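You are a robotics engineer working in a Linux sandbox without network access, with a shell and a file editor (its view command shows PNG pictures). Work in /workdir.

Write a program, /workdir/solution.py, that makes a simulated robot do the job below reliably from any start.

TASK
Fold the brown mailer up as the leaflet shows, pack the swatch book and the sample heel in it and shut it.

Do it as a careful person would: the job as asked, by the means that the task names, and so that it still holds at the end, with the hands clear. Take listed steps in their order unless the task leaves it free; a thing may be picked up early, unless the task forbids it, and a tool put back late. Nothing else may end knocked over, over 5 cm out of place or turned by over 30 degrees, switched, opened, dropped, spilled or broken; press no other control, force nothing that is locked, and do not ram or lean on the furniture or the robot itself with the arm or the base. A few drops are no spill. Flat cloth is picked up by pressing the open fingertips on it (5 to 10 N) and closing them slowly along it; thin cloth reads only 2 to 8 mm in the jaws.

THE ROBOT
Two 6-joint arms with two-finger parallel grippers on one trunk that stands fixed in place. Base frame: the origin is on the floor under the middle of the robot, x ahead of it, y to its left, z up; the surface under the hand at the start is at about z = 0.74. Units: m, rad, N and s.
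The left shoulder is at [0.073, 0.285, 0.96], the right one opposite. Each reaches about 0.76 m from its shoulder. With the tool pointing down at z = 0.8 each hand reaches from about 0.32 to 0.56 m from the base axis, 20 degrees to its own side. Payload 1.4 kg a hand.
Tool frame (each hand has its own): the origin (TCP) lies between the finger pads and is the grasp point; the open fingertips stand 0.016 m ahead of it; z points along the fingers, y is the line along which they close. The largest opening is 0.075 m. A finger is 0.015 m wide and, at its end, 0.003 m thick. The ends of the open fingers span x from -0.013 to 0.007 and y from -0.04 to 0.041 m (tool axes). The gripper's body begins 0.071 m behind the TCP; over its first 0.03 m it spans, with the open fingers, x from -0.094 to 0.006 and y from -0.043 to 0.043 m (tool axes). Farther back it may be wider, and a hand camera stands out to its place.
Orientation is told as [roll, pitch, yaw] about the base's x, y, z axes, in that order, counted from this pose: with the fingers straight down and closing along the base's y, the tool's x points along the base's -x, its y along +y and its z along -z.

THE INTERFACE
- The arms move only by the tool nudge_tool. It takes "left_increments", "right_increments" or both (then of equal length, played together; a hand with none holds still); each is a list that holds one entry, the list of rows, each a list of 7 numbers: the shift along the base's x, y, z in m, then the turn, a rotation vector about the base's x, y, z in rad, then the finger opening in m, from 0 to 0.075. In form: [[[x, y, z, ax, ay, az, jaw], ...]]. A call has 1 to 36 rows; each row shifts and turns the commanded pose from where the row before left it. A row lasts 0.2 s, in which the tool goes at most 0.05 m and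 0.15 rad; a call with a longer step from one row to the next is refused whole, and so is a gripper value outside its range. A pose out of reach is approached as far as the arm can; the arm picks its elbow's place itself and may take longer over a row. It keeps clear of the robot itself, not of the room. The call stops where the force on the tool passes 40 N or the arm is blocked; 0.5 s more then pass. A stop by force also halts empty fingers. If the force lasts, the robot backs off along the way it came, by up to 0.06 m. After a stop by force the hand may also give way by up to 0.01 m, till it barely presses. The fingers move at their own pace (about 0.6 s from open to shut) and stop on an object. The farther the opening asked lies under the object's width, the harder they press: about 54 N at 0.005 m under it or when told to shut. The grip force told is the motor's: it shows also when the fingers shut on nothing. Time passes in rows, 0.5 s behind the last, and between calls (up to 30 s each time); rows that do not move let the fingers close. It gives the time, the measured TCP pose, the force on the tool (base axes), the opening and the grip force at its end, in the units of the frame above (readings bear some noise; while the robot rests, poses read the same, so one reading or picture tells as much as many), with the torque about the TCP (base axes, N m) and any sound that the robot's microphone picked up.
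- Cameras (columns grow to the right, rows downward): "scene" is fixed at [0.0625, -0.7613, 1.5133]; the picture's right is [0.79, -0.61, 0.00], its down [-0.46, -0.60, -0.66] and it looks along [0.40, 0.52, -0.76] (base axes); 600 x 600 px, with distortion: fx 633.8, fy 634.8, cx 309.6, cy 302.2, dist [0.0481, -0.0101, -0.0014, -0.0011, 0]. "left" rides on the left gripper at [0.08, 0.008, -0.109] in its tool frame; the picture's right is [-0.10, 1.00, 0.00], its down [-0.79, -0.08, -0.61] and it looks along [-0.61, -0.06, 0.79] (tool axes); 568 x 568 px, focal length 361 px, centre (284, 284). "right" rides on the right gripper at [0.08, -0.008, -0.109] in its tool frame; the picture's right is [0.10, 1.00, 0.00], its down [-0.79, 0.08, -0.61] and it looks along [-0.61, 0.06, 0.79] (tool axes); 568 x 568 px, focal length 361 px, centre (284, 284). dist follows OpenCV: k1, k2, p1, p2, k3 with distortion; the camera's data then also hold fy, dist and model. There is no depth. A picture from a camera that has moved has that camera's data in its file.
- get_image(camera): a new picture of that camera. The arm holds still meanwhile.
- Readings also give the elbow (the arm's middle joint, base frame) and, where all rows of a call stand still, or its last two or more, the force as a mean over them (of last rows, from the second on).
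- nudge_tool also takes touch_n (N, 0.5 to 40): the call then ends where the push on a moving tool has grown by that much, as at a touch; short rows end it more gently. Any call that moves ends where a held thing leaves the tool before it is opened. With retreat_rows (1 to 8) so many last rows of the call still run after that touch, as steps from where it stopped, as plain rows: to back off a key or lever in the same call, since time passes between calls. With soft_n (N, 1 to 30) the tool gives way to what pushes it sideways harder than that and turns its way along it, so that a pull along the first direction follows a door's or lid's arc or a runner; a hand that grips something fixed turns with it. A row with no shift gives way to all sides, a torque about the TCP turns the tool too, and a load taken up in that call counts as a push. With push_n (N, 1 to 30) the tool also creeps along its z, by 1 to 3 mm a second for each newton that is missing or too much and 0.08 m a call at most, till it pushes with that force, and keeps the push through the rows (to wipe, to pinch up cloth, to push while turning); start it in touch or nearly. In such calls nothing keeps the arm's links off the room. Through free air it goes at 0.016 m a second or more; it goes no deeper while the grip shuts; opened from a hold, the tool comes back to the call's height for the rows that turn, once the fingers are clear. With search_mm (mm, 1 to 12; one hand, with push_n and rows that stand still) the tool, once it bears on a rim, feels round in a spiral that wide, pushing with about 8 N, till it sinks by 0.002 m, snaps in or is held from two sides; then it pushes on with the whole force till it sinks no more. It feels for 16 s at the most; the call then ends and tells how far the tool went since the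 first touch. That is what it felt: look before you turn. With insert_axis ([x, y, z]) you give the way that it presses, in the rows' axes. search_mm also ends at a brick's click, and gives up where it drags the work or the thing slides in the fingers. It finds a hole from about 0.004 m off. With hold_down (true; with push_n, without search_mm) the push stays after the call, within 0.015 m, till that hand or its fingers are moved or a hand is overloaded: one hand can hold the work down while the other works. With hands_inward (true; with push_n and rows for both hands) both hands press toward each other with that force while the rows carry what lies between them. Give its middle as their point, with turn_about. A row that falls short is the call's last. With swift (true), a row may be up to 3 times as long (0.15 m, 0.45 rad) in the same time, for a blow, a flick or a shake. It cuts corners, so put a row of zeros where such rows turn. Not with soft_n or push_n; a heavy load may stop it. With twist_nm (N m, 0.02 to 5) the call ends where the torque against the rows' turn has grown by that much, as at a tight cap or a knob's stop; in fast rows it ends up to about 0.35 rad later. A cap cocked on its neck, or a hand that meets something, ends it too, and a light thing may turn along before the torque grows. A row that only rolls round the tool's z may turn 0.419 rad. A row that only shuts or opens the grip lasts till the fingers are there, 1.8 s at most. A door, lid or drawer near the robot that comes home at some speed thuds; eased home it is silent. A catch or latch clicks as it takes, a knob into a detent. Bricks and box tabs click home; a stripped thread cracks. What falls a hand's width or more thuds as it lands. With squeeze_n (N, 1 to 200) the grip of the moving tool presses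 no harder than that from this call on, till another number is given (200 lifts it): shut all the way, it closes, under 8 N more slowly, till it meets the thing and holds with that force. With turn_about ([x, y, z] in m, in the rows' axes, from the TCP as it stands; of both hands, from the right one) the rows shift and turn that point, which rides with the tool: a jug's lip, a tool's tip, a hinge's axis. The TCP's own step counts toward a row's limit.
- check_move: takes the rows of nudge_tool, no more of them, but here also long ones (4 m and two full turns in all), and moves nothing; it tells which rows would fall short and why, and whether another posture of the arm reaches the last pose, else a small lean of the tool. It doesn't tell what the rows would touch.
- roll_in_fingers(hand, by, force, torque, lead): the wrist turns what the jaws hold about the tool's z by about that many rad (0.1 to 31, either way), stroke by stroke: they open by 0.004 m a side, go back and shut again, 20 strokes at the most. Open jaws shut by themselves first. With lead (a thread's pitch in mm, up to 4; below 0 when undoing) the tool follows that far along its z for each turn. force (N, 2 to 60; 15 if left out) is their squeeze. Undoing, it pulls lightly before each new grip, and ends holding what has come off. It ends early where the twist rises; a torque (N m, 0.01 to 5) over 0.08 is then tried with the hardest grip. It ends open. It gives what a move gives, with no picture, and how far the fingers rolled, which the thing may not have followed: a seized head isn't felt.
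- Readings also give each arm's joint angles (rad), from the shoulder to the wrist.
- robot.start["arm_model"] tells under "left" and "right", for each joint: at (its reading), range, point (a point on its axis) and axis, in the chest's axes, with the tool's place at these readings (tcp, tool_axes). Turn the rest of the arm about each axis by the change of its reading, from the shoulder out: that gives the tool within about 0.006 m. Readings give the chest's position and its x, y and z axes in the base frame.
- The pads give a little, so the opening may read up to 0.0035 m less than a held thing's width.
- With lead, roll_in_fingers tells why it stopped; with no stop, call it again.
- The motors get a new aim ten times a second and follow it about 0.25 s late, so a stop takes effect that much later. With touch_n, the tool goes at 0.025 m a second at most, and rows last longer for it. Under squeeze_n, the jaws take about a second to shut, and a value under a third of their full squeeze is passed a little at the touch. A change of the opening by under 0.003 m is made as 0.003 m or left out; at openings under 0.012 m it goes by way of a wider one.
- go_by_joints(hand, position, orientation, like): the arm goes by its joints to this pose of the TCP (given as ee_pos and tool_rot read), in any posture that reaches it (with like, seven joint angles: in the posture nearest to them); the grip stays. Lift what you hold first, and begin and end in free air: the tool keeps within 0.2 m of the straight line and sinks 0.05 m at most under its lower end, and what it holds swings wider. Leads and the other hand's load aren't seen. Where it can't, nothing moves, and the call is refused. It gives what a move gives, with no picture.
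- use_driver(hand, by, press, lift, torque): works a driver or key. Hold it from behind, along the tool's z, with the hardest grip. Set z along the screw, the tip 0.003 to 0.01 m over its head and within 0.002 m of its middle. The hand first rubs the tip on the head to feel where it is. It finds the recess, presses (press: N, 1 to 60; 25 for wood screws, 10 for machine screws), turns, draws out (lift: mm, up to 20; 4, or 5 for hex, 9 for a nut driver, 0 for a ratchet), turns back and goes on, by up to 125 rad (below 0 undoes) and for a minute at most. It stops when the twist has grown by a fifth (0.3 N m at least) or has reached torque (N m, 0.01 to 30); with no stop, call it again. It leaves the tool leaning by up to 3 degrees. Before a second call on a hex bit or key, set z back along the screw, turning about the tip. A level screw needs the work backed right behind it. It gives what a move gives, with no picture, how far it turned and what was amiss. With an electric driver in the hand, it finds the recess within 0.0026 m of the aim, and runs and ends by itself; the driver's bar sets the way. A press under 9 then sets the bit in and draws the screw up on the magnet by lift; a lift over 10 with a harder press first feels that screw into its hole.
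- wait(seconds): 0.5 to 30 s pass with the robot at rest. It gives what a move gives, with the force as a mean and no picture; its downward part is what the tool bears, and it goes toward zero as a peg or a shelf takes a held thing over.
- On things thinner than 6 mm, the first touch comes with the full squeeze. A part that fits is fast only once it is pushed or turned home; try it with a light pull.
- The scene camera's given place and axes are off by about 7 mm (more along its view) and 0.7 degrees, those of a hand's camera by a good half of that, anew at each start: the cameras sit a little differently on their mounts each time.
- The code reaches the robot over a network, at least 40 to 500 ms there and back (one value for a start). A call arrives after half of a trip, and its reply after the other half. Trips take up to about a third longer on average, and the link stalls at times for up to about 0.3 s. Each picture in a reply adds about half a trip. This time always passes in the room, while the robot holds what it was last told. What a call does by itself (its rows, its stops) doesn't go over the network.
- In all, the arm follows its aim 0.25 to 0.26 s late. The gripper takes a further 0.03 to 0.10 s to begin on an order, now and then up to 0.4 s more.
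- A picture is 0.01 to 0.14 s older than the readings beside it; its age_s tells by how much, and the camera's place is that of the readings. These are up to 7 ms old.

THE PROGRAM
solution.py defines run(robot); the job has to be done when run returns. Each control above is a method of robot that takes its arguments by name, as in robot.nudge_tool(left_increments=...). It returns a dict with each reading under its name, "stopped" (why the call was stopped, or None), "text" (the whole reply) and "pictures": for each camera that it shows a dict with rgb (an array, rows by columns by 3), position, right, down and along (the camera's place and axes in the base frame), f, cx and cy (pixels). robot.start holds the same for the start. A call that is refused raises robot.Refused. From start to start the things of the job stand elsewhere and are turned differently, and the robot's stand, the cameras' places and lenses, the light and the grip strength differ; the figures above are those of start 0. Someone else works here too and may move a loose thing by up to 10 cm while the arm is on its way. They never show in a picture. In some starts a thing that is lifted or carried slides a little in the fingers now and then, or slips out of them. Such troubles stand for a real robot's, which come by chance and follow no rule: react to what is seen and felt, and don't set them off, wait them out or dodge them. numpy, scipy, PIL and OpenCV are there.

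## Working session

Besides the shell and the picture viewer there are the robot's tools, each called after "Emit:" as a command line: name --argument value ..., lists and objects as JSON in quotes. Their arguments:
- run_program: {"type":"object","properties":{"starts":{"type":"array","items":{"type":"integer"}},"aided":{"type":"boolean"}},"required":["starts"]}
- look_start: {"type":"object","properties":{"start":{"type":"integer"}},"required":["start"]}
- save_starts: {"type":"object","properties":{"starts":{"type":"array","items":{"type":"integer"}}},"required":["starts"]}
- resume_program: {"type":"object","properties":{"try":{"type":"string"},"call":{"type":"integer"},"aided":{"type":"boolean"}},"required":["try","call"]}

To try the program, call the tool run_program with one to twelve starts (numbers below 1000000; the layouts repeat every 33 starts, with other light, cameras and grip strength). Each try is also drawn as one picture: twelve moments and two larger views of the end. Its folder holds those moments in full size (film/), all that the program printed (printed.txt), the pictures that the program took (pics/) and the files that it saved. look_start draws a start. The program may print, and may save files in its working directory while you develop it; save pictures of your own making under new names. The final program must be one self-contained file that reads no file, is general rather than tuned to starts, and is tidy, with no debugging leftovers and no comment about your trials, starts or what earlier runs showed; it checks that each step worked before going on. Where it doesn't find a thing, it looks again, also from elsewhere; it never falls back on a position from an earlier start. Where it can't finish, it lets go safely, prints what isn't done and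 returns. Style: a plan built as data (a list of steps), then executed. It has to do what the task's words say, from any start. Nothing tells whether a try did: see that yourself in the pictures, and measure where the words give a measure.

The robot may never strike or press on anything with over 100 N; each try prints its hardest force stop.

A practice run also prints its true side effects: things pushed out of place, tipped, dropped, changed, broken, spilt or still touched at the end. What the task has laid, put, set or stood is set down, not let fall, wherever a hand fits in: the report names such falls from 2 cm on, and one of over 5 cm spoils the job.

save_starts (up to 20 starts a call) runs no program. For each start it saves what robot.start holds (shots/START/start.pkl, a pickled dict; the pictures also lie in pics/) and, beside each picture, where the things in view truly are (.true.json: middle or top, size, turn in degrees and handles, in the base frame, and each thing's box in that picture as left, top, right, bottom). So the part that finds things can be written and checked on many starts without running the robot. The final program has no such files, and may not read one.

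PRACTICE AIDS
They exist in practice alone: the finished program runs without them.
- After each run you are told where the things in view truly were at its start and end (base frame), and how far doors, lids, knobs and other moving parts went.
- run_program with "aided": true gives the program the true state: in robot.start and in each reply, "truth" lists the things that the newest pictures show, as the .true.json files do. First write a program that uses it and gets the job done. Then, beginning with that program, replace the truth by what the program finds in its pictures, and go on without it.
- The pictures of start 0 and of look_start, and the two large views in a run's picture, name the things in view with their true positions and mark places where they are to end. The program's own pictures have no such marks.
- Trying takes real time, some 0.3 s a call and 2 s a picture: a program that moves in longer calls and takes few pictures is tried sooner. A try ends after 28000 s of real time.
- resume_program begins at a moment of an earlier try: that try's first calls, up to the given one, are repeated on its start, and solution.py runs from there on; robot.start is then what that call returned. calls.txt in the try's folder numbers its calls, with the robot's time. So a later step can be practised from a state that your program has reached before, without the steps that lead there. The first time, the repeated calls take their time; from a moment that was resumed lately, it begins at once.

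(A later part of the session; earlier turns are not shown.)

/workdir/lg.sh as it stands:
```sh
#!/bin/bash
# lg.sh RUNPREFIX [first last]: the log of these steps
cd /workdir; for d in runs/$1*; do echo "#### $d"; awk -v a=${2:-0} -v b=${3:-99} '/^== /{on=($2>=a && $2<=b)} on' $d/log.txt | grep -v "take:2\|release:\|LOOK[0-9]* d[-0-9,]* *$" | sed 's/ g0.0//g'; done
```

```bash
cd /workdir && cat dev/devrun.py dev/dry.py dev/ed.py; ./lg.sh 076 15 16; ls runs | tail; df -h /workdir | tail -1
```

```text
"""runs dev/sol.py with truth logging, state pickling and resume"""
import sys, pickle, inspect, time, traceback, glob
import numpy as np, cv2, sol
from sol import *
np.set_printoptions(precision=1, suppress=True, linewidth=200)
OPT = dict(resume=None, first=0, last=99, patch=None)
def short(n): return ''.join(w[0] for w in n.split('_')) if '_' in n else n
class Proxy:
    def __init__(s, robot):
        s.r, s.Refused, s.n, s.T, s.fresh = robot, robot.Refused, 0, {}, set(); s.start = s.take(dict(robot.start)); s.pics = []; s.clock = 0
    def take(s, r):
        L = r.pop('truth', None) or []; s.clock = r.get('clock', getattr(s, 'clock', 0))
        N = {t['name'].replace('brown mailer ', '').replace('lid wing', 'wing').replace('tuck ', '').replace('wall top', 'top').replace(' wall', '').replace(' ', '_'): t for t in L}
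        s.T.update(N); s.fresh = set(N); return r
    def __getattr__(s, name):
        def call(**k):
            s.n += 1; r = s.take(dict(getattr(s.r, name)(**k)))
            if name == 'get_image': s.pics.append(k['camera'])
            if r.get('stopped') or 'short by' in r['text']: log('  STOP', r.get('stopped'), *[str(v)[-160:] for kk, v in r.items() if kk != 'text' and 'short by' in str(v)], show=True)
            if r.get('heard'): log('  HEARD', r['heard'])
            return r
        return call
    def angles(s): return {k: t['now'] for k, t in s.T.items() if 'now' in t}
    def pose(s):
        m = s.T.get('brown_mailer'); return np.array([m['centre'][0] * 1000, m['centre'][1] * 1000, (m['yaw'] + 270) % 360 - 180]) if m else np.zeros(3)
LOG = None
def log(*a, show=False):
    t = ' '.join(map(str, a)); LOG.write(t + '\n'); LOG.flush()
    if show: print(t[:170])
I = lambda v: ','.join('%d' % round(x) for x in v)
def run(robot):
    global LOG
    LOG = open('log.txt', 'w'); P = Proxy(robot); states = {}; seen = {}; looks = []
    if OPT['patch']: __import__(OPT['patch'])
    if OPT['resume']:
        states = pickle.load(open(glob.glob('/workdir/runs/%s*/state.pkl' % OPT['resume'])[0], 'rb')); name = OPT.get('state') or sol.PLAN[OPT['first']].name
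        P.n, P.T, data = states[name]; job = pickle.loads(data); job.body.robot = P; states = {k: v for k, v in states.items() if v[0] <= P.n}
    else: job = Job(P)
    def changes():
        out = []
        for k, v in P.angles().items():
            if abs(v - seen.get(k, 0)) > 1.5: out.append('%s=%.0f' % (short(k), v)); seen[k] = v
        if apart(P.pose(), seen.get('pose', ZERO)) > 2.5: seen['pose'] = P.pose(); out.append('@' + I(P.pose()))
        for k in ('swatch_book', 'sample_heel'):
            c = np.r_[np.multiply(P.T[k]['centre'], 1000), P.T[k]['yaw'], P.T[k].get('tilt', 0)] if k in P.T else np.zeros(5)
            if np.abs(c - seen.get(k, 0)).max() > 2.5: seen[k] = c; out.append(k[-4:] + '=' + I(c))
        t = P.T.get('brown_mailer', {}).get('tilt', 0)
        return ' '.join(out) + (' TILT%d' % t if t > 1 else '')
    def where(): f = [f for f in inspect.stack(0)[2:] if f.function not in ('move', 'swing', 'enter', 'leave')][0]; return '%s:%d' % (f.function, f.lineno - f.frame.f_code.co_firstlineno)
    _move, _wait, _look, _carry, _views, _let = Body.move, Body.wait, Job.look, sol.carry_out, Job.views, sol.let_go
    def move(s, paths, **o):
        try: _move(s, paths, **o)
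        finally:
            t = ''
            for a, keys in paths.items():
                if job.pose is not None and o.get('step', 0) < 40:
                    h = job.hand(a.name); want = (a.true_pose(a.chain(keys[-1].joints)[:2])[0] - h.origin) @ h.axes
                    t += ' %s[%s e%s g%.1f]' % (a.name[0], I(h.tip()), I(h.tip() - want), a.gap)
            c = changes()
            if c or t: log(' #%d %s%s %s' % (P.n, where(), t, c))
    def wait(s, t): _wait(s, t); log(' #%d wait %s %s' % (P.n, t, changes()))
    def views(s): V = _views(s); looks.append(dict(n=P.n, pose=s.pose, angles=dict(s.angles), cams=[(c, v.eye, v.axes) for c, v in zip(P.pics[-len(V):], V)], pic=len(P.pics), truth=(P.pose(), P.angles()))); return V
    def look(s, expected=()):
        try: return _look(s, expected)
        finally:
            A = P.angles(); looks[-1].update(expected=dict(expected), fit=(s.pose, dict(s.angles)))
            log(' #%d LOOK%d %s' % (P.n, len(looks) - 1, 'd' + I(s.pose - P.pose())), ' '.join('%s=%.0f(%.0f)' % (short(k), v, A.get(k, 0)) for k, v in s.angles.items() if k in expected or abs(v - A.get(k, 0)) > 5), changes())
    def let_go(job): log('  TROUBLE', sys.exc_info()[1], show=True); _let(job)
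    def carry(step, job):
        i = sol.PLAN.index(step); job.body.robot = None; states[step.name] = (P.n, dict(P.T), pickle.dumps(job)); job.body.robot = P
        pickle.dump(states, open('state.pkl', 'wb')); pickle.dump(looks, open('looks.pkl', 'wb'))
        if i > OPT['last']: raise SystemExit
        log('== %d %s (#%d, %.0f s)' % (i, step.name, P.n, P.clock)); return _carry(step, job)
    Body.move, Body.wait, Job.look, Job.views, sol.let_go = move, wait, look, views, let_go
    try:
        for i, step in list(enumerate(sol.PLAN))[OPT['first']:]:
            problem = carry(step, job)
            if problem: log('FAILED', i, step.name, problem, show=True); _let(job); break
        else: log('DONE', show=True)
    except SystemExit: pass
    except Exception: log(traceback.format_exc()); print(traceback.format_exc()[-500:])
    pickle.dump(looks, open('looks.pkl', 'wb')); log('END #%d' % P.n, ' '.join('%s=%.0f' % (short(k), v) for k, v in sorted(P.angles().items()) if abs(v) > 2), show=True)
"""dry run of the real program: python3 dry.py START [first last]"""
import sys, pickle, json, inspect
import numpy as np, sol, col, blank, kin
from sol import *
np.set_printoptions(precision=2, suppress=True, linewidth=180)
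n = int(sys.argv[1]); lo, hi = (int(x) for x in (sys.argv[2:4] or (0, 99)))
st = pickle.load(open(f'/workdir/shots/{n}/start.pkl', 'rb')); T = {}
for c in ('scene', 'left', 'right'):
    for t in json.load(open(f'/workdir/shots/{n}/pics/000_{c}.true.json'))['things']: T[t['name']] = t
CH = {k: kin.Chain(st['arm_model'][k], np.array([0, 0, .96])) for k in ('left', 'right')}
class Fake:
    start = st
    class Refused(Exception): pass
job = Job(Fake()); body = job.body; ON = [True]
def send(s, rows, options):
    for a in rows: a.reading = a.command; a.gap = a.jaw or 50
Body.allows = lambda s, a, k: a.leeway(k) > .1; Body.send = send; Body.wait = lambda s, t: None
def look(s, expected=()): s.angles.update(expected); s.pose = s.holder.pose if isinstance(s.hold, Grip) else s.pose; return 0
Job.look = look; Job.view = lambda s, c: None
def fsurvey(job):
    m = T['brown mailer']; job.pose = np.array([*np.multiply(m['centre'][:2], 1000), m['yaw'] + 90]); job.free[:] = True
    stand_aside(job, *job.arms); watch(job, *job.arms); stand_aside(job, 'right')
    for name, arm in job.arms.items():
        [job.view_from(arm, *view, placed((60, 0, 0), job.pose)) for view in BLANK_VIEWS]; table_views(job, arm); stand_aside(job, name)
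    watch(job, *job.arms)
    for th in (BOOK, HEEL): job.places[th] = np.array([*np.multiply(T[th.name]['centre'][:2], 1000), (T[th.name]['yaw'] + 90) % 180 - 90])
def ffind(job, thing, views):
    if inspect.stack()[1].function != 'pick_up': job.places[thing] = np.array(LAST[0])
LAST = [None]; _open = open_a_little
def fopen(hand, key):
    tip, tool, _ = hand.arm.chain(key.joints); LAST[0] = (*tip[:2], np.degrees(np.arctan2(-tool[1, 0], -tool[0, 0]))); return _open(hand, key)
sol.open_a_little = fopen; sol.find = ffind
SHORT = {v.replace(' wall', '').replace('lid wing', 'wing').replace('tuck ', '').replace(' ', '_'): k for k, v in blank.NAMES.items()}
def tcp(arm, q): tip, tool, _ = arm.chain(q); return (tip - 16 * tool[:, 2]) / 1000 + (0, 0, .74), tool
_move = Body.move
def move(s, paths, step=12, hold=1, **o):
    out = {}; worst = 1; tr = 1; N = max(map(len, paths.values())); s.heard = 'click'
    cur = {a: (a.inverse(*a.command), getattr(a, 'nom', a.inverse(*a.command))) for a in s.arms.values()}
    for i in range(N if ON[0] else 0):
        for part in ((1,) if step > 40 else (.5, 1)):
            C = []
            for a in s.arms.values():
                q, qn, jaw = *cur[a], a.jaw
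                if a in paths:
                    k = paths[a][min(i, len(paths[a]) - 1)]; q, qn, jaw = q + part * (k.joints + k.push - q), qn + part * (k.joints - qn), k.jaw
                    if part == 1: cur[a] = q, qn
                    m = np.minimum(q - a.RANGE[0], a.RANGE[1] - q); m[4] -= .2; m[2] = min(m[2], qn[2] - .4)
                    if m.min() < 0: key = f'{a.name[0]} J{m.argmin() + 1}'; out[key] = min(out.get(key, 0), round(float(m.min()), 2))
                    if job.pose is not None:
                        class S: O = np.array([*job.pose[:2] / 1000, .74]); M = heading(job.pose[2]) * (1, a.side, 1); h = type('H', (), dict(side=a.side, chain=CH[a.name]))
                        for nm, d in blank.gaps(S, (*tcp(a, qn), jaw / 1000), {SHORT[k]: v for k, v in job.angles.items() if k in SHORT}, 10, fingers=step > 40).items(): key = a.name[0] + ' ' + nm; out[key] = min(d, out.get(key, 99))
                C.append(col.caps(CH[a.name], CH[a.name].ik(*tcp(a, q))[0], jaw / 1000)); tr = min(tr, col.trunk(C[-1]))
            worst = min(worst, col.clearance(*C))
    for a in paths: a.nom = paths[a][-1].joints
    if worst < .02: out['ARMS'] = round(worst * 1000)
    if tr < .01: out['TRUNK'] = round(tr * 1000)
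    if out:
        f = [f for f in inspect.stack()[1:] if f.function not in ('move', 'swing', 'enter', 'leave')][0]
        print('   ', f.function, f.lineno, 'swing' * (step > 40), ' '.join(f'{k}={v}' for k, v in out.items()))
    _move(s, paths, step, hold, **o)
Body.move = move
PLAN[0] = PLAN[0]._replace(action=fsurvey)
for i, step in enumerate(PLAN[:hi + 1]):
    ON[0] = i >= lo
    if ON[0]: print(i, step.name)
    if not step.done(job) or isinstance(step, Fold): step.do(job)
    if 'nearer' in step.name: job.pose = job.holder.pose
import glob
def sub(old, new, count=1):
    hits = [f for f in sorted(glob.glob('/workdir/src/p*.py')) if old in open(f).read()]
    total = sum(open(f).read().count(old) for f in hits)
    assert total and (count is None or total == count), (total, old[:80])
    for f in hits: s = open(f).read(); open(f, 'w').write(s.replace(old, new))
def fn(name, text):
    """replaces a top-level function or class"""
    import ast
    for f in sorted(glob.glob('/workdir/src/p*.py')):
        s = open(f).read(); L = s.split('\n'); body = ast.parse(s).body
        for part in name.split('.'):
            node = next((n for n in body if getattr(n, 'name', None) == part or isinstance(n, ast.Assign) and getattr(n.targets[0], 'id', None) == part), None)
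            body = getattr(node, 'body', [])
        if node: L[node.lineno - 1:node.end_lineno + (0 if text else 2 - ('.' in name))] = text.strip('\n').split('\n') if text else []; open(f, 'w').write('\n'.join(L)); return
    raise KeyError(name)
#### runs/076_start5
== 15 pry the left inner wall up (#226, 496 s)
 #232 LOOK2 d-12,0,0 lfe=88(95) rfe=88(94) rbe=94(88) 
 #233 take:3 r[-66,55,23 e0,1,1 g55.4] 
 #234 take:4 r[-64,55,23 e2,1,2 g2.2] front=85 @426,-1,-1
 #235 take:6 r[-17,51,23 e-5,-3,1 g2.2] front=88 back=88 @470,6,1
 #236 take:7 r[-20,53,18 e-8,0,-3 g2.2] 
 #238 LOOK3 d-11,-1,-1 lfe=88(95) rfe=88(94) rbe=95(88) 
 #240 pry_up:11 l[-15,257,-1 e-3,0,-1] 
 #241 pry_up:12 l[-16,233,-1 e-4,-4,-1] r[-68,53,19 e-8,-5,-2 g2.2] 
 #242 pry_up:13 l[-15,204,52 e-3,-10,4] lt=10 li=50
 #243 pry_up:14 l[-18,257,69 e-6,0,-2] r[-67,58,18 e-8,-1,-3 g2.2] lt=-0 li=23
 #246 LOOK4 d-12,-1,0 lfe=88(95) li=24(23) rfe=88(94) rbe=95(88) 
== 16 roll the left side wall over (#246, 536 s)
 #248 LOOK5 d-12,-1,0 lfe=88(95) rfe=88(94) rbe=95(88) 
 #250 roll_side_wall:22 l[-12,214,17 e-4,3,2] lt=2 lo=2 li=24
 #251 roll_side_wall:23 l[-19,99,91 e-5,-1,4 g51.8] lo=88 lbe=89 back=86
 #252 roll_side_wall:25 l[-13,95,78 e-5,2,2 g59.8] lt=6 lo=90 li=33
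 #253 roll_side_wall:25 l[-14,90,67 e-6,6,-2 g57.0] lt=15 li=54
 #254 roll_side_wall:25 l[-17,87,55 e-9,5,-3 g48.1] li=90
 #255 roll_side_wall:25 l[-17,90,49 e-9,4,-1 g39.4] lo=86 li=113
 #256 roll_side_wall:27 l[-1,93,26 e-11,0,9 g26.6] lfe=90 lt=18 lo=90 li=137
 #257 roll_side_wall:28 l[1,102,24 e-9,2,7 g8.3] lt=56 li=123 @472,4,-1
 #258 roll_side_wall:29 l[-8,97,3 e-18,6,-9 g30.0] lt=54 li=111
 #259 roll_side_wall:30 l[-34,92,97 e-4,1,2 g30.0] lt=28 lo=52 li=78 lbe=84
  TROUBLE the side wall's tabs haven't clicked home
 #261 let_go:8 l[-70,234,152 e-5,1,2] 
 #262 let_go:8 l[-71,234,152 e-5,1,2 g12.0] 
 #263 let_go:8 l[-89,266,243 e-5,2,-1 g12.0] 
 #265 let_go:8 r[-63,54,22 e3,-3,4 g2.2] 
 #266 let_go:8 r[-64,55,20 e2,-3,1 g14.2] front=80 @474,5,0
 #267 let_go:8 r[-73,105,98 e0,-2,-6 g14.2] front=75
 #271 LOOK6 d39,-101,7 front=89(75) lo=0(51) lt=-2(28) li=22(78) lw=8(1) rfe=88(94) rbe=95(88) 
 #275 LOOK7 d35,-106,6 front=89(75) lo=0(51) lt=-3(28) li=20(78) lw=12(1) rfe=88(94) rbe=95(88) rw=15(22) 
 #276 take:3 r[-62,54,22 e4,0,1 g55.2] 
 #277 take:4 r[-62,54,22 e4,0,1] 
 #278 take:6 r[-105,-58,15 e-1,2,-6] rfe=128 front=69 @471,29,-9
 #279 take:7 r[-121,-49,3 e-17,11,-18] rfe=118 @469,31,-10
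 #281 LOOK8 d42,-131,8 front=89(68) lo=-5(51) lt=-8(28) li=15(78) lw=12(1) rfe=88(118) rbe=95(88) rw=16(22) 
 #282 roll_side_wall:21 lt=36 lo=45 li=76
 #283 roll_side_wall:22 l[1,203,69 e9,-8,54] lfe=123 lt=34 lo=91 li=60 lbe=96 front=66 @476,15,-18
 #284 roll_side_wall:23 l[-23,97,87 e-8,-3,1 g51.7] lfe=108 li=82 rfe=121 lbe=84 front=68 back=84
 #285 roll_side_wall:25 l[-19,86,85 e-11,-6,9 g59.3] lfe=105
 #286 roll_side_wall:25 l[-29,91,46 e-21,6,-23 g56.3] lfe=95 lo=52
 #287 roll_side_wall:25 l[-26,98,39 e-18,17,-19 g47.3] li=78
 #288 roll_side_wall:25 l[-24,96,38 e-16,11,-13 g39.4] 
 #289 roll_side_wall:27 l[13,93,32 e3,0,15 g26.0] back=72
 #290 roll_side_wall:28 l[11,99,26 e1,-1,9] rfe=119
 #291 roll_side_wall:29 l[-3,108,2 e-13,17,-10 g29.8] rfe=111 front=52
  STOP None row 13 (row 13: the arm would meet the other arm; short by 0.011 m and 0.0 rad)
 #292 roll_side_wall:30 l[-12,98,61 e18,7,-34 g29.9] front=55
  TROUBLE a row fell short
 #293 let_go:8 l[-11,98,61 e0,0,0 g29.9] 
 #294 let_go:8 l[-12,98,61 e0,0,0 g41.9] 
  STOP None row 1 (row 1: the arm would meet the other arm; short by 0.015 m and 0.0 rad)
 #295 let_go:8 l[-12,98,61 e64,-3,-76 g41.9] 
 #297 let_go:8 r[-129,-26,6 e3,-2,3] front=57
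 #298 let_go:8 r[-128,-27,7 e4,-2,3 g11.9] 
 #299 let_go:8 r[-133,17,88 e0,-1,-4 g12.0] lt=28 rfe=95
 #303 LOOK9 d18,-123,5 front=89(58) back=82(72) lfe=88(95) lo=-3(51) lt=-7(28) li=16(78) lw=12(1) rfe=88(95) rbe=95(88) rw=15(22) 
 #307 LOOK10 d14,-126,3 front=89(58) back=80(72) lfe=88(95) lo=-3(51) lt=-8(28) li=14(78) lw=12(1) rfe=88(95) rbe=95(88) rw=14(22) 
 #308 take:3 r[-67,53,20 e-1,-1,-1 g55.0] 
 #309 take:4 r[-65,52,21 e1,-2,0] 
 #310 take:6 r[-102,-27,18 e1,3,-4] rfe=111 @476,19,-20
 #311 take:7 r[-114,-15,3 e-11,16,-18] front=59
 #313 LOOK11 d11,-119,1 front=89(59) lid=-5(0) lfe=88(95) lo=0(51) lt=-5(28) li=17(78) lw=12(1) rfe=88(111) rbe=95(88) rw=13(22) 
 #314 roll_side_wall:21 lt=35 lo=50 li=76 lbe=81
 #315 roll_side_wall:22 l[-70,178,65 e10,-17,46] lfe=155 lo=89 li=68 rfe=119 lbe=89 front=74
 #316 roll_side_wall:23 l[-16,87,90 e-1,-14,4 g51.6] lfe=95 li=81 rfe=116 lbe=95 front=71 back=70 lid=-2
 #317 roll_side_wall:25 l[-20,72,86 e-12,-21,10 g59.8] lfe=119 rfe=119 lbe=120 front=74 back=74
 #318 roll_side_wall:25 l[-25,77,48 e-17,-7,-21 g56.6] lfe=96 lbe=83
 #319 roll_side_wall:25 l[-26,84,36 e-18,2,-22 g48.6] lo=50 li=78
 #320 roll_side_wall:25 l[-23,85,38 e-15,-1,-12 g38.9] 
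 #321 roll_side_wall:27 l[6,83,24 e-4,-10,7 g25.7] 
 #322 roll_side_wall:28 l[6,90,20 e-4,-10,3] 
 #323 roll_side_wall:29 l[-5,95,1 e-15,4,-11 g29.3] 
 #324 roll_side_wall:30 l[-33,92,89 e-3,1,-6 g29.6] 
 #325 roll_side_wall:31 lt=28 lw=-1
  TROUBLE the side wall's tabs haven't clicked home
 #326 let_go:8 l[-66,218,151 e-3,-6,-2] 
 #327 let_go:8 l[-65,218,154 e-3,-6,1 g12.0] 
 #328 let_go:8 l[-50,256,246 e34,0,1 g12.0] 
 #330 let_go:8 r[-106,-3,7 e2,-3,4] rfe=114 @478,19,-22
 #331 let_go:8 r[-105,-3,7 e2,-4,3 g12.0] rfe=112 front=72
 #332 let_go:8 r[-97,42,86 e0,-2,-6 g12.0] rfe=95
FAILED 16 roll the left side wall over the side wall's tabs haven't clicked home
END #333 back=74 front=72 lbe=83 lfe=95 li=78 lo=50 lt=28 rbe=88 rfe=95 rw=22
070_start5
071_start5
072_start5
073_start1
073_start12
073_start28
073_start5
074_start5
075_start5
076_start5
/dev/vda        252G  2.1G   80G   3% /
```

```bash
cd /workdir && ls dev; cat dev/i3.py; ls runs; cat dev/blank.py | sed -n 1,200p
```

```text
__pycache__
blank.py
cal.pkl
col.json
col.py
coll.pkl
coll2.pkl
coll_a.pkl
coll_b.pkl
devrun.py
dry.py
e1.py
e10.py
e11.py
e11b.py
e12.py
e13.py
e14.py
e15.py
e2.py
e3.py
e4.py
e5.py
e6.py
e7.py
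e8.py
e9.py
ed.py
f1.py
f2.py
f3.py
fake.py
g0.py
g1.py
g2.py
g3.py
g4.py
g5.py
h1.py
h2.py
i1.py
i2.py
i3.py
i4.py
i5.py
j1.py
j2.py
j3.py
j4.py
j5.py
j6.py
k1.py
kin.py
mont.py
opt.py
rect.py
rig.py
sk.py
sol.py
t1.py
t10.py
t11.py
t12.py
t13.py
t14.py
t15.py
t16.py
t17.py
t18.py
t19.py
t2.py
t20.py
t21.py
t22.py
t23.py
t24.py
t25.py
t26.py
t27.py
t3.py
t4.py
t5.py
t6.py
t7.py
t8.py
t9.py
u1.py
v1.py
v10.py
v2.py
v3.py
v4.py
v5.py
v6.py
v7.py
v8.py
v9.py
vis.py
w.py
from i2 import *
import g4
U0 = g4.U0 = -8
LEAN = 35
ROLL = ((90, 35, 50, 42, 0, 2.5),) + ROLL[1:]
def corner(r, th, f=0, up=0, rr=61, over=0):
    ga = max(th / 2, th - 22)
    return r.pose((-12, 170 + rr * cs(th) + 3, rr * sn(th) - over), (0.0, 0.08, -1), (-1, 0, 0), 0.0, (0, -f * cs(ga), up - f * sn(ga)))
def lift(r, th, f=2.5):
    ps = 26; return fing(r, inner_pt(th, ps, 42, 6), (33, 30 * th / 90, 0), f * nrm(th + ps))
def roll(r, th, ps, rho, s, fa, fb):
    return r.span(outer_pt(th, rho, 2), inner_pt(th, ps, s, 2), (-1, 0, 0), fa * nrm(th), fb * nrm(th + ps), lean=rad(LEAN))
def clamp(r, z, jaw, fz=0): return r.pose((U0, min(106 - jaw * 500, 100), z), (np.tan(rad(LEAN)), 0, -1), (-1, 0, 0), jaw, (0, 0, -fz))
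def touchup(g, r, rep):
    o = (33, 4, 0); P = lambda t, f, w=80: wall(r, 1, t, 100, w, o, f)
    g.travel({r.h: [P(65, 0, 230)]}); g.move({r.h: [P(65, 0)]}); g.move({r.h: [P(80, 1), P(95, 1.5)]}, v=0.012, hold=5); rep('touch')
    g.move({r.h: [P(80, 0), P(72, 0), P(74, 0, 200)]}, v=0.02, hold=1); rep('rel')
def strip(g, r, rep, hl, th):
    h = r.h; n = h.name[0].upper(); H = lambda f: grip_key(hl, th, 0, 20, F=(0, -f, 0))
    g.travel({h: [corner(r, 0, rr=85, over=-60)]}); g.go(h, *corner(r, 0, rr=85, over=-12), v=0.015, hold=1)
    land(g, h); h.dz += r.tip()[2] / 1000
    g.move({h: [corner(r, 0, 0, -2, 85), corner(r, 0, 0, -2, 61), corner(r, 0, 11, -2)], hl.h: [H(0), H(0), H(5)]}, v=0.005, hold=1); rep('slid')
    g.move({h: [corner(r, a, 11, 1) for a in (8, 16, 26, 38, 50)]}, v=0.003, hold=1); rep('lifted')
    g.move({h: [corner(r, 40, 0, 0, 63), corner(r, 20, 0, 0, 85)], hl.h: [H(0)]}, v=0.012); g.expect(**{'inner' + n: 25})
    g.travel({h: [fing(r, (U0, 262, 25), (35, 0, 0))]})
    g.move({h: [fing(r, (U0, 245, 5), (33, 0, 0)), fing(r, (U0, 214, 4), (33, 0, 0)), lift(r, 0, 1)]}, v=0.012, hold=1); rep('under')
    g.expect(**{'inner' + n: 25, 'outer' + n: 90})
    g.move({h: [lift(r, t) for t in range(15, 91, 15)]}, v=0.012, hold=1); rep(90)
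    g.expect(**{'inner' + n: 90, 'top' + n: 90})
    for k in ROLL: g.move({h: [roll(r, *k)]}, v=0.01, w=0.1, hold=2); rep(k[1])
    g.move({h: [clamp(r, 32, 0.042, 2)]}, v=0.008, hold=1); rep('down')
    g.move({h: [clamp(r, 28, 0.025, 1)]}, v=0.004, hold=2); rep('25')
    rr = g.move({h: [clamp(r, 28, 0.0, 1)]}, v=0.004, hold=4); rep('shut'); print(h.gap, {k: v for k, v in rr.items() if 'sound' in k or 'hear' in k})
    g.move({h: [clamp(r, 28, 0.025)]}, hold=3); rep('open')
    P = clamp(r, 28, 0.025); g.move({h: [(P[0] - 0.08 * P[1][:, 2], P[1], 0.025)]}, v=0.02, hold=1); rep('up')
def run(robot):
    g = Rig(robot); L, R = g.L, g.R; all_ears(g)
    r = Side(g, L); rep = reporter(g, r); touchup(g, r, rep); g.travel({L: [fing(r, (20, 270, 90), (40, 10, 0))]})
    T = Side(g, R, (0.465, 0), 0); g.move({R: [grip_key(Side(g, R, (0.42, 0), 0), 85, 0, 1), grip_key(T, 87, 0, 1), grip_key(T, 87, 0, 20)]}, v=0.012, hold=1); g.expect((0.46, 0))
    r = Side(g, L); rep = reporter(g, r); strip(g, r, rep, T, 87); g.pic('left'); g.pic('right')
003_start0
004_start0
005_start0
006_start0
007_start0
008_start0
009_start5
010_start5
011_start5
012_start5
013_start5
014_start5
015_start5
016_start5
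017_start5
018_start5
019_start5
020_start11
021_start5
022_start5
023_start5
024_start5
025_start5
026_start5
027_start5
028_start5
029_start5
030_start5
031_start5
032_start5
033_start5
034_start5
035_start5
036_start5
037_start5
038_start5
039_start5
040_start5
041_start5
042_start5
043_start5
044_start5
045_start5
046_start5
047_start5
048_start5
049_start5
050_start5
051_start5
052_start5
053_start5
054_start5
055_start5
056_start5
057_start5
058_start5
059_start5
060_start5
061_start5
062_start5
063_start5
064_start5
065_start5
066_start5
067_start5
068_start5
069_start5
070_start5
071_start5
072_start5
073_start1
073_start12
073_start28
073_start5
074_start5
075_start5
076_start5
"""articulated blank (mm, mailer frame u,v,z) and the real gripper's hull"""
from kin import *
import col
def mirror(P): return P + [(u, -v) for u, v in P[::-1]]
# name: parent, hinge point, hinge axis (positive = fold up), outline
PANELS = {'base': (None, (0, 0), (1, 0), mirror([(-64, 103.5), (64, 103.5)])),
          'front': ('base', (-64, 0), (0, 1), mirror([(-127, 99.4), (-64, 99.4)])),
          'back': ('base', (64, 0), (0, -1), mirror([(64, 99.4), (127.4, 99.4)])),
          'lid': ('back', (127.4, 0), (0, -1), mirror([(127.4, 92.6), (251.5, 92.6)])),
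          'flap': ('lid', (251.5, 0), (0, -1), mirror([(251.5, 87.5), (290.2, 87.5), (301.4, 81.2), (307.6, 70)]))}
for n, s in (('L', 1), ('R', -1)):
    f = lambda P, k=1: [(k * u, s * v) for u, v in P]
    ear = [(67.5, 99.4), (125, 99.4), (122.6, 134.4), (108.9, 159.7), (71, 159.7), (67.5, 156.5)]
    PANELS.update({'fear' + n: ('front', (0, s * 99.4), (s, 0), f(ear, -1)), 'bear' + n: ('back', (0, s * 99.4), (s, 0), f(ear)),
                   'outer' + n: ('base', (0, s * 103.5), (s, 0), f([(-65.5, 103.5), (65.5, 103.5), (65.5, 166.6), (-65.5, 166.6)])),
                   'top' + n: ('outer' + n, (0, s * 166.6), (s, 0), f([(-61.5, 166.6), (61.5, 166.6), (61.3, 173.1), (-61.3, 173.1)])),
                   'inner' + n: ('top' + n, (0, s * 173.1), (s, 0), f([(-61.3, 173.1), (61.3, 173.1), (58.5, 233.7), (46.9, 233.7), (43.8, 236.5), (23.4, 236.5), (20.3, 233.7), (-20.3, 233.7), (-23.4, 236.5), (-43.8, 236.5), (-46.9, 233.7), (-58.5, 233.7)])),
                   'wing' + n: ('lid', (0, s * 92.6), (s, 0), f([(127.5, 92.6), (244.4, 92.6), (225.5, 145.9), (181.7, 145.9), (161.6, 134.4), (144.7, 121.5), (135.1, 110)]))})
def frames(A):
    T = {}
    for n, (par, p, ax, _) in PANELS.items():
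        if par is None: T[n] = (np.eye(3), np.zeros(3)); continue
        R = axis_rot(np.array([*ax, 0.]), np.radians(A.get(n, A.get(n[:-1], 0)))); p = np.array([*p, 1.5]); Rp, tp = T[par]
        T[n] = (Rp @ R, Rp @ (p - R @ p) + tp)
    return T
def polys(A):
    T = frames(A); return {n: np.array([(*q, 1.5) for q in v[3]]) @ T[n][0].T + T[n][1] for n, v in PANELS.items()}
def gripper(jaw, a5=None):
    j = jaw / 2; P = {}
    prof = [(16, -4, 3), (-4, -15, 7), (-24, -28, 15), (-39, -40, 22), (-52, -60, 28), (-71, -94, 28)]
    for g, n in ((1, '+'), (-1, '-')):
        for k, (a, b) in enumerate(((0, 2), (2, 4), (4, 5))):
            P['f%s%d' % (n, k)] = [(x, g * (j + y), z) for z, xa, yb in (prof[a], prof[b]) for x in (xa, 7) for y in (0, yb)]
    P['body'] = [(x, y, z) for x in (-94, 6) for y in (-43, 43) for z in (-71, -101)]
    P['motor'] = [(-44 + x, y, z) for x in (-42, 29) for y in (-29, 29) for z in (-101, -196)]
    P['cam'] = [(88 + x, y, -118 + z) for x in (-19, 19) for y in (-22, 22) for z in (-19, 19)]
    P['arm'] = [(x, y, z) for x in (-20, 80) for y in (-8, 8) for z in (-112, -138)]
    if a5 is not None:
        n = np.cross(a5, [0, 0, 1]); c = np.array([-44, 0, -166.])
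        P['j5'] = [c + a5 * l + n * y + np.array([0, 0, z]) for l in (30, 88) for y in (-30, 30) for z in (-30, 30)]
    return {k: np.array(v, float) for k, v in P.items()}
def gaps(S, pose, A, limit=15, skip=(), fingers=True):
    """distances (mm) under limit between gripper parts at an unloaded pose and panels / table"""
    p, R, jaw = getattr(pose, 'nom', pose); M = S.M @ np.diag([1, S.h.side, 1]); Rm = M.T @ R; pm = M.T @ (p - S.O) * 1000
    K = col.links(S.h.chain, S.h.chain.ik(p, R)[0]); c5 = p + R @ (-.044, 0, -.1663); a5 = K['a5'] * np.sign(K['a5'] @ np.cross(K['n'], K['W'] - c5)) * np.sign(K['n'][1])
    G = {k: v @ Rm.T + pm for k, v in gripper(jaw * 1000, R.T @ a5).items() if fingers or k[0] != 'f'}; B = polys(A)
    box = lambda a, b: np.maximum(a.min(0) - b.max(0), b.min(0) - a.max(0)).max()
    pairs = [(a, b) for a in G for b in B if b not in skip and box(G[a], B[b]) < limit + 2]; pad = lambda v: v[np.arange(12) % len(v)]
    d = col.gilbert(np.array([G[a] for a, b in pairs]), np.array([pad(B[b]) for a, b in pairs]), 60) - 1.5 if pairs else []
    out = {}
    for (a, b), x in zip(pairs, d):
        k = (a[0] if a[0] == 'f' else a) + ':' + b
        if x < min(limit, out.get(k, 99)): out[k] = round(x)
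    for a in ('body', 'motor', 'cam', 'j5'):
        if G[a][:, 2].min() < limit: out[a + ':table'] = round(G[a][:, 2].min())
    return out
NAMES = dict(front='front wall', back='back wall', lid='lid', flap='tuck flap')
for n, w in (('L', 'left '), ('R', 'right ')):
    NAMES.update({'fear' + n: w + 'front ear', 'bear' + n: w + 'back ear', 'outer' + n: w + 'outer wall', 'top' + n: w + 'wall top', 'inner' + n: w + 'inner wall', 'wing' + n: w + 'lid wing'})
def touch(S, pose, A, name):
    """how far (mm) the gripper is from a panel's outer face along its normal, and where (flat blank u, |v|)"""
    from scipy.spatial import ConvexHull
    import cv2
    p, R, jaw = getattr(pose, 'nom', pose); M = S.M @ np.diag([1, S.h.side, 1]); Rm = M.T @ R; pm = M.T @ (p - S.O) * 1000
    Rp, tp = frames(A)[name]; o = np.array(PANELS[name][3]); g = np.mgrid[o[:, 0].min():o[:, 0].max():1.5, o[:, 1].min():o[:, 1].max():1.5].reshape(2, -1).T
    g = g[[cv2.pointPolygonTest(o.astype(np.float32), tuple(map(float, x)), False) >= 0 for x in g]]; best = (999, None, None)
    for k, v in gripper(jaw * 1000).items():
        E = ConvexHull((v @ Rm.T + pm - tp) @ Rp).equations; c = g @ E[:, :2].T + E[:, 3]; n = E[:, 2]
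        with np.errstate(all='ignore'): t = -c / n
        hi = np.where(n > 1e-9, t, 1e9).min(1); lo = np.where(n < -1e-9, t, -1e9).max(1); ok = (hi > lo) & (np.where(abs(n) <= 1e-9, c, -1).max(1) < 0) & (lo < 0)
        if ok.any():
            i = np.where(ok, hi, -1e9).argmax()
            if -hi[i] < best[0]: best = (round(-hi[i]), round(abs(g[i, 0])), round(abs(g[i, 1])))
    return best
```

```bash
cd /workdir && ls runs/076_start5 runs/076_start5/film runs/076_start5/pics | head -70; cat last.sh; cat dev/mont.py
```

```text
runs/076_start5:
calls.txt
film
film.png
log.txt
looks.pkl
pics
printed.txt
solution.py
state.pkl

runs/076_start5/film:
00_108s.png
01_134s.png
02_160s.png
03_211s.png
04_265s.png
05_347s.png
06_409s.png
07_478s.png
08_536s.png
09_596s.png
10_660s.png
11_728s.png

runs/076_start5/pics:
260_scene.json
260_scene.png
261_left.json
261_left.png
262_scene.json
262_scene.png
268_left.json
268_left.png
269_scene.json
269_scene.png
274_left.json
274_left.png
275_scene.json
275_scene.png
280_left.json
280_left.png
281_scene.json
281_scene.png
288_left.json
288_left.png
289_scene.json
289_scene.png
290_left.json
290_left.png
291_scene.json
291_scene.png
314_left.json
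314_left.png
315_scene.json
315_scene.png
318_left.json
318_left.png
319_scene.json
319_scene.png
324_left.json
324_left.png
325_scene.json
325_scene.png
347_left.json
347_left.png
348_scene.json
348_scene.png
351_left.json
351_left.png
#!/bin/bash
# montage of the pictures of the newest run: cols size [skip]
cd /workdir; d=$(ls -d runs/* | tail -1); python3 dev/mont.py ${1:-4} ${2:-400} $(ls $d/pics/*.png | tail -n +${3:-4})
import sys,glob
from PIL import Image, ImageDraw
def mont(files, out, cols=4, size=400):
    rows=(len(files)+cols-1)//cols
    W=Image.new('RGB',(cols*size,rows*size))
    for i,f in enumerate(files):
        im=Image.open(f).convert('RGB').resize((size,size),Image.LANCZOS); ImageDraw.Draw(im).text((3,3),f.split('/')[-1][:-4],fill=(255,0,0))
        W.paste(im,((i%cols)*size,(i//cols)*size))
    W.save(out)
if __name__=='__main__':
    cols=int(sys.argv[1]); size=int(sys.argv[2])
    mont(sys.argv[3:],'/workdir/pics/m.png',cols,size)
```

```bash
cd /workdir && cat dev/i4.py dev/i5.py; grep -v "^ *$" runs/064_start5/printed.txt | cut -c1-220 | head -40; grep -v "^ *$" runs/065_start5/printed.txt | cut -c1-220 | head -40; cat runs/06[23]_start5/printed.txt | cut -c1-200 | head -40
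```

```text
from i3 import *
def palm(r, z, jaw, fz=0, u=10, lean=40): return r.pose((u, min(106 - jaw * 500, 100), z), (np.tan(rad(lean)), 0, -1), (-1, 0, 0), jaw, (0, 0, -fz), back=85)
def lift2(r, th, f=2.5):
    t = np.clip((th - 20) / 70, 0, 1)
    return fing(r, inner_pt(th, 26, 40, 5), (33 - 5 * t, 33 * th / 90, 0), f * nrm(th + 26), 0.052 * t, (0, 0, 1))
def strip2(g, r, rep, hl, th):
    h = r.h; n = h.name[0].upper(); H = lambda f: grip_key(hl, th, 0, 20, F=(0, -f, 0))
    g.travel({h: [corner(r, 0, rr=85, over=-60)]}); g.go(h, *corner(r, 0, rr=85, over=-12), v=0.015, hold=1)
    land(g, h); h.dz += r.tip()[2] / 1000
    g.move({h: [corner(r, 0, 0, -2, 85), corner(r, 0, 0, -2, 61), corner(r, 0, 11, -2)], hl.h: [H(0), H(0), H(5)]}, v=0.005, hold=1)
    g.move({h: [corner(r, a, 11, 1) for a in (8, 16, 26, 38, 52)]}, v=0.003, hold=6); rep('lifted')
    g.move({h: [corner(r, 40, 0, 0, 63), corner(r, 20, 0, 0, 85)], hl.h: [H(0)]}, v=0.012); g.expect(**{'inner' + n: 25})
    g.travel({h: [fing(r, (U0, 262, 25), (35, 0, 0))]})
    g.move({h: [fing(r, (U0, 245, 5), (33, 0, 0)), fing(r, (U0, 214, 4), (33, 0, 0)), lift2(r, 0, 1)]}, v=0.012, hold=1); rep('under')
    g.expect(**{'inner' + n: 25, 'outer' + n: 90})
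    g.move({h: [lift2(r, t) for t in range(15, 91, 15)]}, v=0.012, hold=1); rep(90)
    g.expect(**{'inner' + n: 90, 'top' + n: 90})
    for k in ((90, 40, 48, 40, 0, 2.5),) + ROLL[1:]: g.move({h: [roll(r, *k)]}, v=0.01, w=0.1, hold=1); rep(k[1])
    g.move({h: [clamp(r, 32, 0.042, 2), clamp(r, 24, 0.026, 1), palm(r, 17, 0.026)]}, v=0.006, hold=10); rep('down')
    g.move({h: [palm(r, 17, 0.0)]}, hold=4, squeeze_n=40); rep('shut'); print(h.gap)
    g.move({h: [palm(r, 12, 0.0, 16)]}, v=0.008, hold=4, squeeze_n=8); rep('press'); print(h.gap, h.grip)
    home(g, r, rep)
def home(g, r, rep):
    h = r.h; g.move({h: [palm(r, 12, 0.03, 10), palm(r, 12, 0.03, 20)]}, v=0.008, hold=15, squeeze_n=200); rep('home')
    g.move({h: [palm(r, 20, 0.03), palm(r, 95, 0.03, u=-30)]}, v=0.015, hold=1); rep('up'); print(g.last['text'][-150:] if 'click' in g.last['text'] else '')
def run(robot):
    g = Rig(robot); L, R = g.L, g.R; r = Side(g, L); rep = reporter(g, r); g.expect(front=90, back=90, fear=88, bear=88, outerL=90, topL=90, innerL=90)
    home(g, r, rep); g.travel({L: [fing(r, (-60, 230, 130), (70, 30, 0))]}); park(g, L)
    T = Side(g, R, (0.465, 0), 0); ungrip(g, T, 87); park(g, R); g.pic('left')
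    T = grip(g, L, 90, (0.467, 0)); g.pic('left'); r = Side(g, R); rep = reporter(g, r); rep('held')
    strip2(g, r, rep, T, 90); g.travel({R: [fing(r, (-60, 230, 130), (70, 30, 0))]}); park(g, R); g.pic('left'); g.pic('scene')
from i4 import *
def strip3(g, r, rep, hl, th):
    h = r.h; n = h.name[0].upper(); H = lambda f: grip_key(hl, th, 0, 20, F=(0, -f, 0))
    g.travel({h: [corner(r, 0, rr=85, over=-60)]}); g.go(h, *corner(r, 0, rr=85, over=-12), v=0.015, hold=1)
    land(g, h); h.dz += r.tip()[2] / 1000
    g.move({h: [corner(r, 0, 0, -2, 85), corner(r, 0, 0, -2, 61), corner(r, 0, 11, -2)], hl.h: [H(0), H(0), H(5)]}, v=0.005, hold=1)
    g.move({h: [corner(r, a, 11, 1) for a in (8, 16, 26, 38, 52)]}, v=0.003, hold=6); rep('lifted')
    g.move({h: [corner(r, 40, 0, 0, 63), corner(r, 20, 0, 0, 85)], hl.h: [H(0)]}, v=0.012); g.expect(**{'inner' + n: 25})
    g.travel({h: [fing(r, (U0, 262, 25), (35, 0, 0))]})
    g.move({h: [fing(r, (U0, 245, 5), (33, 0, 0)), fing(r, (U0, 214, 4), (33, 0, 0)), lift2(r, 0, 1)]}, v=0.012, hold=1); rep('under')
    g.expect(**{'inner' + n: 25, 'outer' + n: 90})
    g.move({h: [lift2(r, t) for t in range(15, 91, 15)]}, v=0.012, hold=1); rep(90)
    g.expect(**{'inner' + n: 90, 'top' + n: 90})
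    for k in ((90, 40, 48, 40, 0, 2.5),) + ROLL[1:]: g.move({h: [roll(r, *k)]}, v=0.01, w=0.1, hold=1); rep(k[1])
    g.move({h: [clamp(r, 32, 0.042, 2), clamp(r, 24, 0.026, 1), palm(r, 17, 0.026)]}, v=0.006, hold=10); rep('down')
    g.move({h: [palm(r, 17, 0.0)]}, hold=4, squeeze_n=40); rep('shut'); print(h.gap)
    home(g, r, rep)
def run(robot):
    g = Rig(robot); L, R = g.L, g.R; r = Side(g, R); rep = reporter(g, r); g.expect(front=90, back=90, fear=88, bear=88, outerL=90, topL=90, innerL=90)
    T = Side(g, L, (0.467, 0), 0); o = (35, 40, 0)
    g.travel({R: [fing(r, (10, 170, 140), o)]}); g.move({R: [fing(r, (35, 130, 118), o)]}); g.pic('right')
    g.move({R: [fing(r, (75, 130, 118), o, (2, 0, 0))]}, v=0.012, hold=2); rep(75)
    g.move({R: [fing(r, (105, 122, 115), o, (4, 0, 0))]}, v=0.012, hold=10); rep(105)
    g.move({R: [fing(r, (35, 130, 118), o), fing(r, (10, 200, 120), o)]}, v=0.02, hold=1); rep('rel')
    strip3(g, r, rep, T, 90); g.travel({R: [fing(r, (-60, 230, 130), (70, 30, 0))]}); park(g, R); g.pic('left'); g.pic('scene'); rep('end')
   !! call 170 clear -0.000 trunk 0.040 {}
   note: 170 heard click, click
home [10 92  8] [  2   0 -17] bw90 fw90 lbe90 lfe90 liw87 low90 lwt93 rbe86 rfe88 rlw14 463,0,0 #170
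   !! call 171 clear -0.000 trunk 0.015 {}
up [-28  90  93] [-1  0  2] bw90 fw90 lbe90 lfe90 liw87 low90 lwt92 rbe86 rfe88 rlw14 462,0,0 #171
held [-159  326  184] [0 0 3] bw90 fw90 lbe90 lfe90 liw87 low90 lwt92 rbe85 rfe88 rlw14 463,-4,-1 #184
lifted [-12 210  43] [  0 -10  -2] bw90 fw90 lbe90 lfe90 liw87 low90 lwt92 rbe85 rfe88 rlw14 464,-4,-1 #193
under [ -9 214  14] [ 0 -1  1] bw90 fw90 lbe90 lfe90 liw87 low90 lwt92 rbe85 rfe88 rlw14 row4 464,-4,-1 #196
90 [ -2 122  76] [ 0 -9 -1] bw85 fw91 lbe90 lfe90 liw87 low90 lwt92 l-5 rbe89 rfe89 rlw35 row84 471,8,3 #197
40 [  4 116  63] [ 1 -9 -1] bw85 fw91 lbe90 lfe90 liw87 low90 lwt92 l-4 rbe89 rfe89 rlw35 row85 471,9,4 #198
65 [  6 109  67] [  2 -10  -7] bw85 fw91 lbe90 lfe90 liw87 low90 lwt92 l-8 rbe91 rfe90 rlw67 row90 471,9,3 #199
95 [  9 105  76] [  6  -8 -15] bw85 fw91 lbe90 lfe90 liw87 low90 lwt92 l-4 rbe96 rfe102 rlw98 row91 471,9,3 #200
120 [10 98 82] [  6  -5 -16] bw85 fw91 lbe90 lfe90 liw87 low90 lwt92 l-3 rbe94 rfe100 rlw138 row91 471,9,3 #201
down [ 26 110  48] [  8  -5 -14] bw86 fw91 lbe90 lfe90 liw87 low90 lwt92 l-3 rbe94 rfe96 rlw154 row91 471,9,3 #202
shut [ 27 105  40] [ 3 -3 -8] bw86 fw91 lbe90 lfe90 liw87 low90 lwt92 l-4 rbe92 rfe93 rlw156 row90 471,9,3 #203
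0.0
press [ 23 106  26] [  4  -2 -19] bw86 fw91 lbe90 lfe90 liw87 low90 lwt92 l-3 rbe92 rfe93 rlw162 row90 471,9,3 #204
0.0 16.7
home [ 12 129  10] [  2  -4 -20] bw87 fw91 lbe90 lfe90 liw87 low90 lwt92 rbe97 rfe99 rlw107 row91 471,11,3 #205
up [-31 105  92] [ 0 -2  0] bw88 fw91 lbe90 lfe90 liw87 low90 lwt92 rbe89 rfe89 rlw122 row85 465,8,0 #206
   ## call 207 {'r f:innerR': -1}
75 [ 77 133 121] [ 2 -1 -1] bw87 fw90 lbe90 lfe90 liw87 low90 lwt92 l-4 rbe85 rfe88 rlw-16 463,-4,-1 #188
105 [118 131 122] [ 2 -1  0] bw85 fw90 lbe90 lfe90 liw87 low90 lwt92 l-6 rbe85 rfe88 rlw-44 464,-3,0 #189
rel [  9 201 117] [0 0 1] bw88 fw90 lbe90 lfe90 liw87 low90 lwt92 rbe85 rfe88 rlw-21 464,-3,0 #190
lifted [-11 209  44] [ 0 -9 -3] bw88 fw90 lbe90 lfe90 liw87 low90 lwt92 rbe85 rfe88 riw30 rlw-21 rwt15 464,-3,0 #200
under [ -8 213  14] [ 0 -1  1] bw88 fw90 lbe90 lfe90 liw87 low90 lwt92 rbe85 rfe88 riw16 rlw-21 row4 rwt4 464,-3,-1 #203
90 [-20 100  83] [ 1 -3 -1] bw88 fw90 lbe90 lfe90 liw87 low90 lwt92 rbe90 rfe90 riw22 rlw-21 row90 rwt10 464,-3,0 #204
40 [-13  92  78] [ 2 -4 -3] bw88 fw90 lbe90 lfe90 liw87 low90 lwt92 rbe90 rfe90 riw28 rlw-21 row90 rwt24 464,-3,0 #205
65 [-10  85  68] [ 1 -2 -3] bw88 fw90 lbe90 lfe90 liw87 low90 lwt92 rbe90 rfe90 riw29 rlw-21 row90 rwt59 464,-3,0 #206
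95 [-8 85 57] [ 0  0 -3] bw88 fw90 lbe90 lfe90 liw87 low90 lwt92 rbe90 rfe90 riw27 rlw-21 row90 rwt94 464,-3,0 #207
120 [-7 79 54] [ 0  1 -4] bw88 fw90 lbe90 lfe90 liw87 low90 lwt92 rbe89 rfe90 riw32 rlw-21 row88 rwt98 464,-3,0 #208
down [ 5 82 31] [  8   0 -10] bw88 fw90 lbe90 lfe90 liw87 low90 lwt92 rbe90 rfe90 riw60 rlw-21 row90 rwt99 467,-2,1 #209
shut [ 9 89 31] [ 6  0 -9] bw88 fw90 lbe90 lfe90 liw87 low90 lwt92 rbe90 rfe90 riw104 rlw-21 row90 rwt76 468,-1,2 #210
0.0086
   !! call 211 clear 0.000 trunk 0.039 {}
   note: 211 heard click, click
home [ 2 97 12] [  7  -1 -24] bw89 fw90 lbe90 lfe90 liw87 low90 lwt92 rbe90 rfe90 riw99 rlw-21 row90 rwt80 468,-1,2 #211
up [-30  91  94] [-1  0  1] bw89 fw90 lbe90 lfe90 liw87 low90 lwt92 rbe90 rfe90 riw99 rlw-21 row90 rwt81 468,-1,2 #212
end [-158  329  196] [0 0 0] bw89 fw90 lbe90 lfe90 liw87 low90 lwt92 rbe90 rfe90 riw99 rlw-21 row90 rwt81 468,-1,1 #216
full [-4 89 35] [ 1  1 -2] bw90 fw90 lbe90 lfe90 liw94 low90 lwt75 rbe86 rfe88 rlw14 462,0,0 #155
    0.0155 41.6 {}
open [-6 87 32] [ 0  1 -2] bw90 fw90 lbe90 lfe90 liw85 low89 lwt78 rbe86 rfe88 rlw14 462,0,0 #157
    0.0263 0.7 {}
low [-6 86 15] [ 1  1 -3] bw90 fw90 lbe90 lfe90 liw83 low89 lwt84 rbe86 rfe88 rlw14 462,0,0 #158
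    0.0263 0.8 {}
shut [-5 92 15] [ 1  1 -3] bw90 fw90 lbe90 lfe90 liw111 low90 lwt69 rbe86 rfe88 rlw14 462,0,0 #159
    0.0086 50.4 {}
open [-9 90 11] [ 1  0 -2] bw90 fw90 lbe90 lfe90 liw98 low89 lwt74 rbe86 rfe88 rlw14 462,0,0 #161
    0.0262 0.0 {}
lean [ 5 90 15] [ 3  0 -2] bw90 fw90 lbe90 lfe90 liw91 low89 lwt75 rbe86 rfe88 rlw14 462,0,0 #162
    0.0263 0.7 {}
shut [ 6 96 16] [ 3  0 -2] bw90 fw90 lbe90 lfe90 liw111 low90 lwt69 rbe86 rfe88 rlw14 462,0,0 #163
    0.0088 31.4 {}
8 [ 5 96 13] [  9  -1 -16] bw90 fw90 lbe90 lfe90 liw110 low90 lwt70 rbe86 rfe88 rlw14 462,0,0 #164
    0.0088 30.2 {}
16 [ 4 96 11] [ 10  -1 -23] bw90 fw90 lbe90 lfe90 liw110 low90 lwt70 rbe86 rfe88 rlw14 462,0,0 #165
    0.0088 30.4 {}
24 [ 0 99  4] [  9   0 -28] bw90 fw90 lbe90 lfe90 liw108 low90 lwt72 rbe86 rfe88 rlw14 462,0,0 #166
    0.0088 30.4 {}
30 [ -3 100   1] [ 10   0 -33] bw90 fw90 lbe90 lfe90 liw103 low90 lwt77 rbe86 rfe88 rlw14 462,0,0 #167
    0.0089 31.4 {}
unload [ 6 96 14] [  6   0 -10] bw90 fw90 lbe90 lfe90 liw101 low90 lwt79 rbe86 rfe88 rlw14 463,0,0 #168
    0.0088 30.5 {}
open [15 90 16] [ 2  0 -3] bw90 fw90 lbe90 lfe90 liw99 low90 lwt80 rbe86 rfe88 rlw14 463,0,0 #169
    0.0298 0.0 {}
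```

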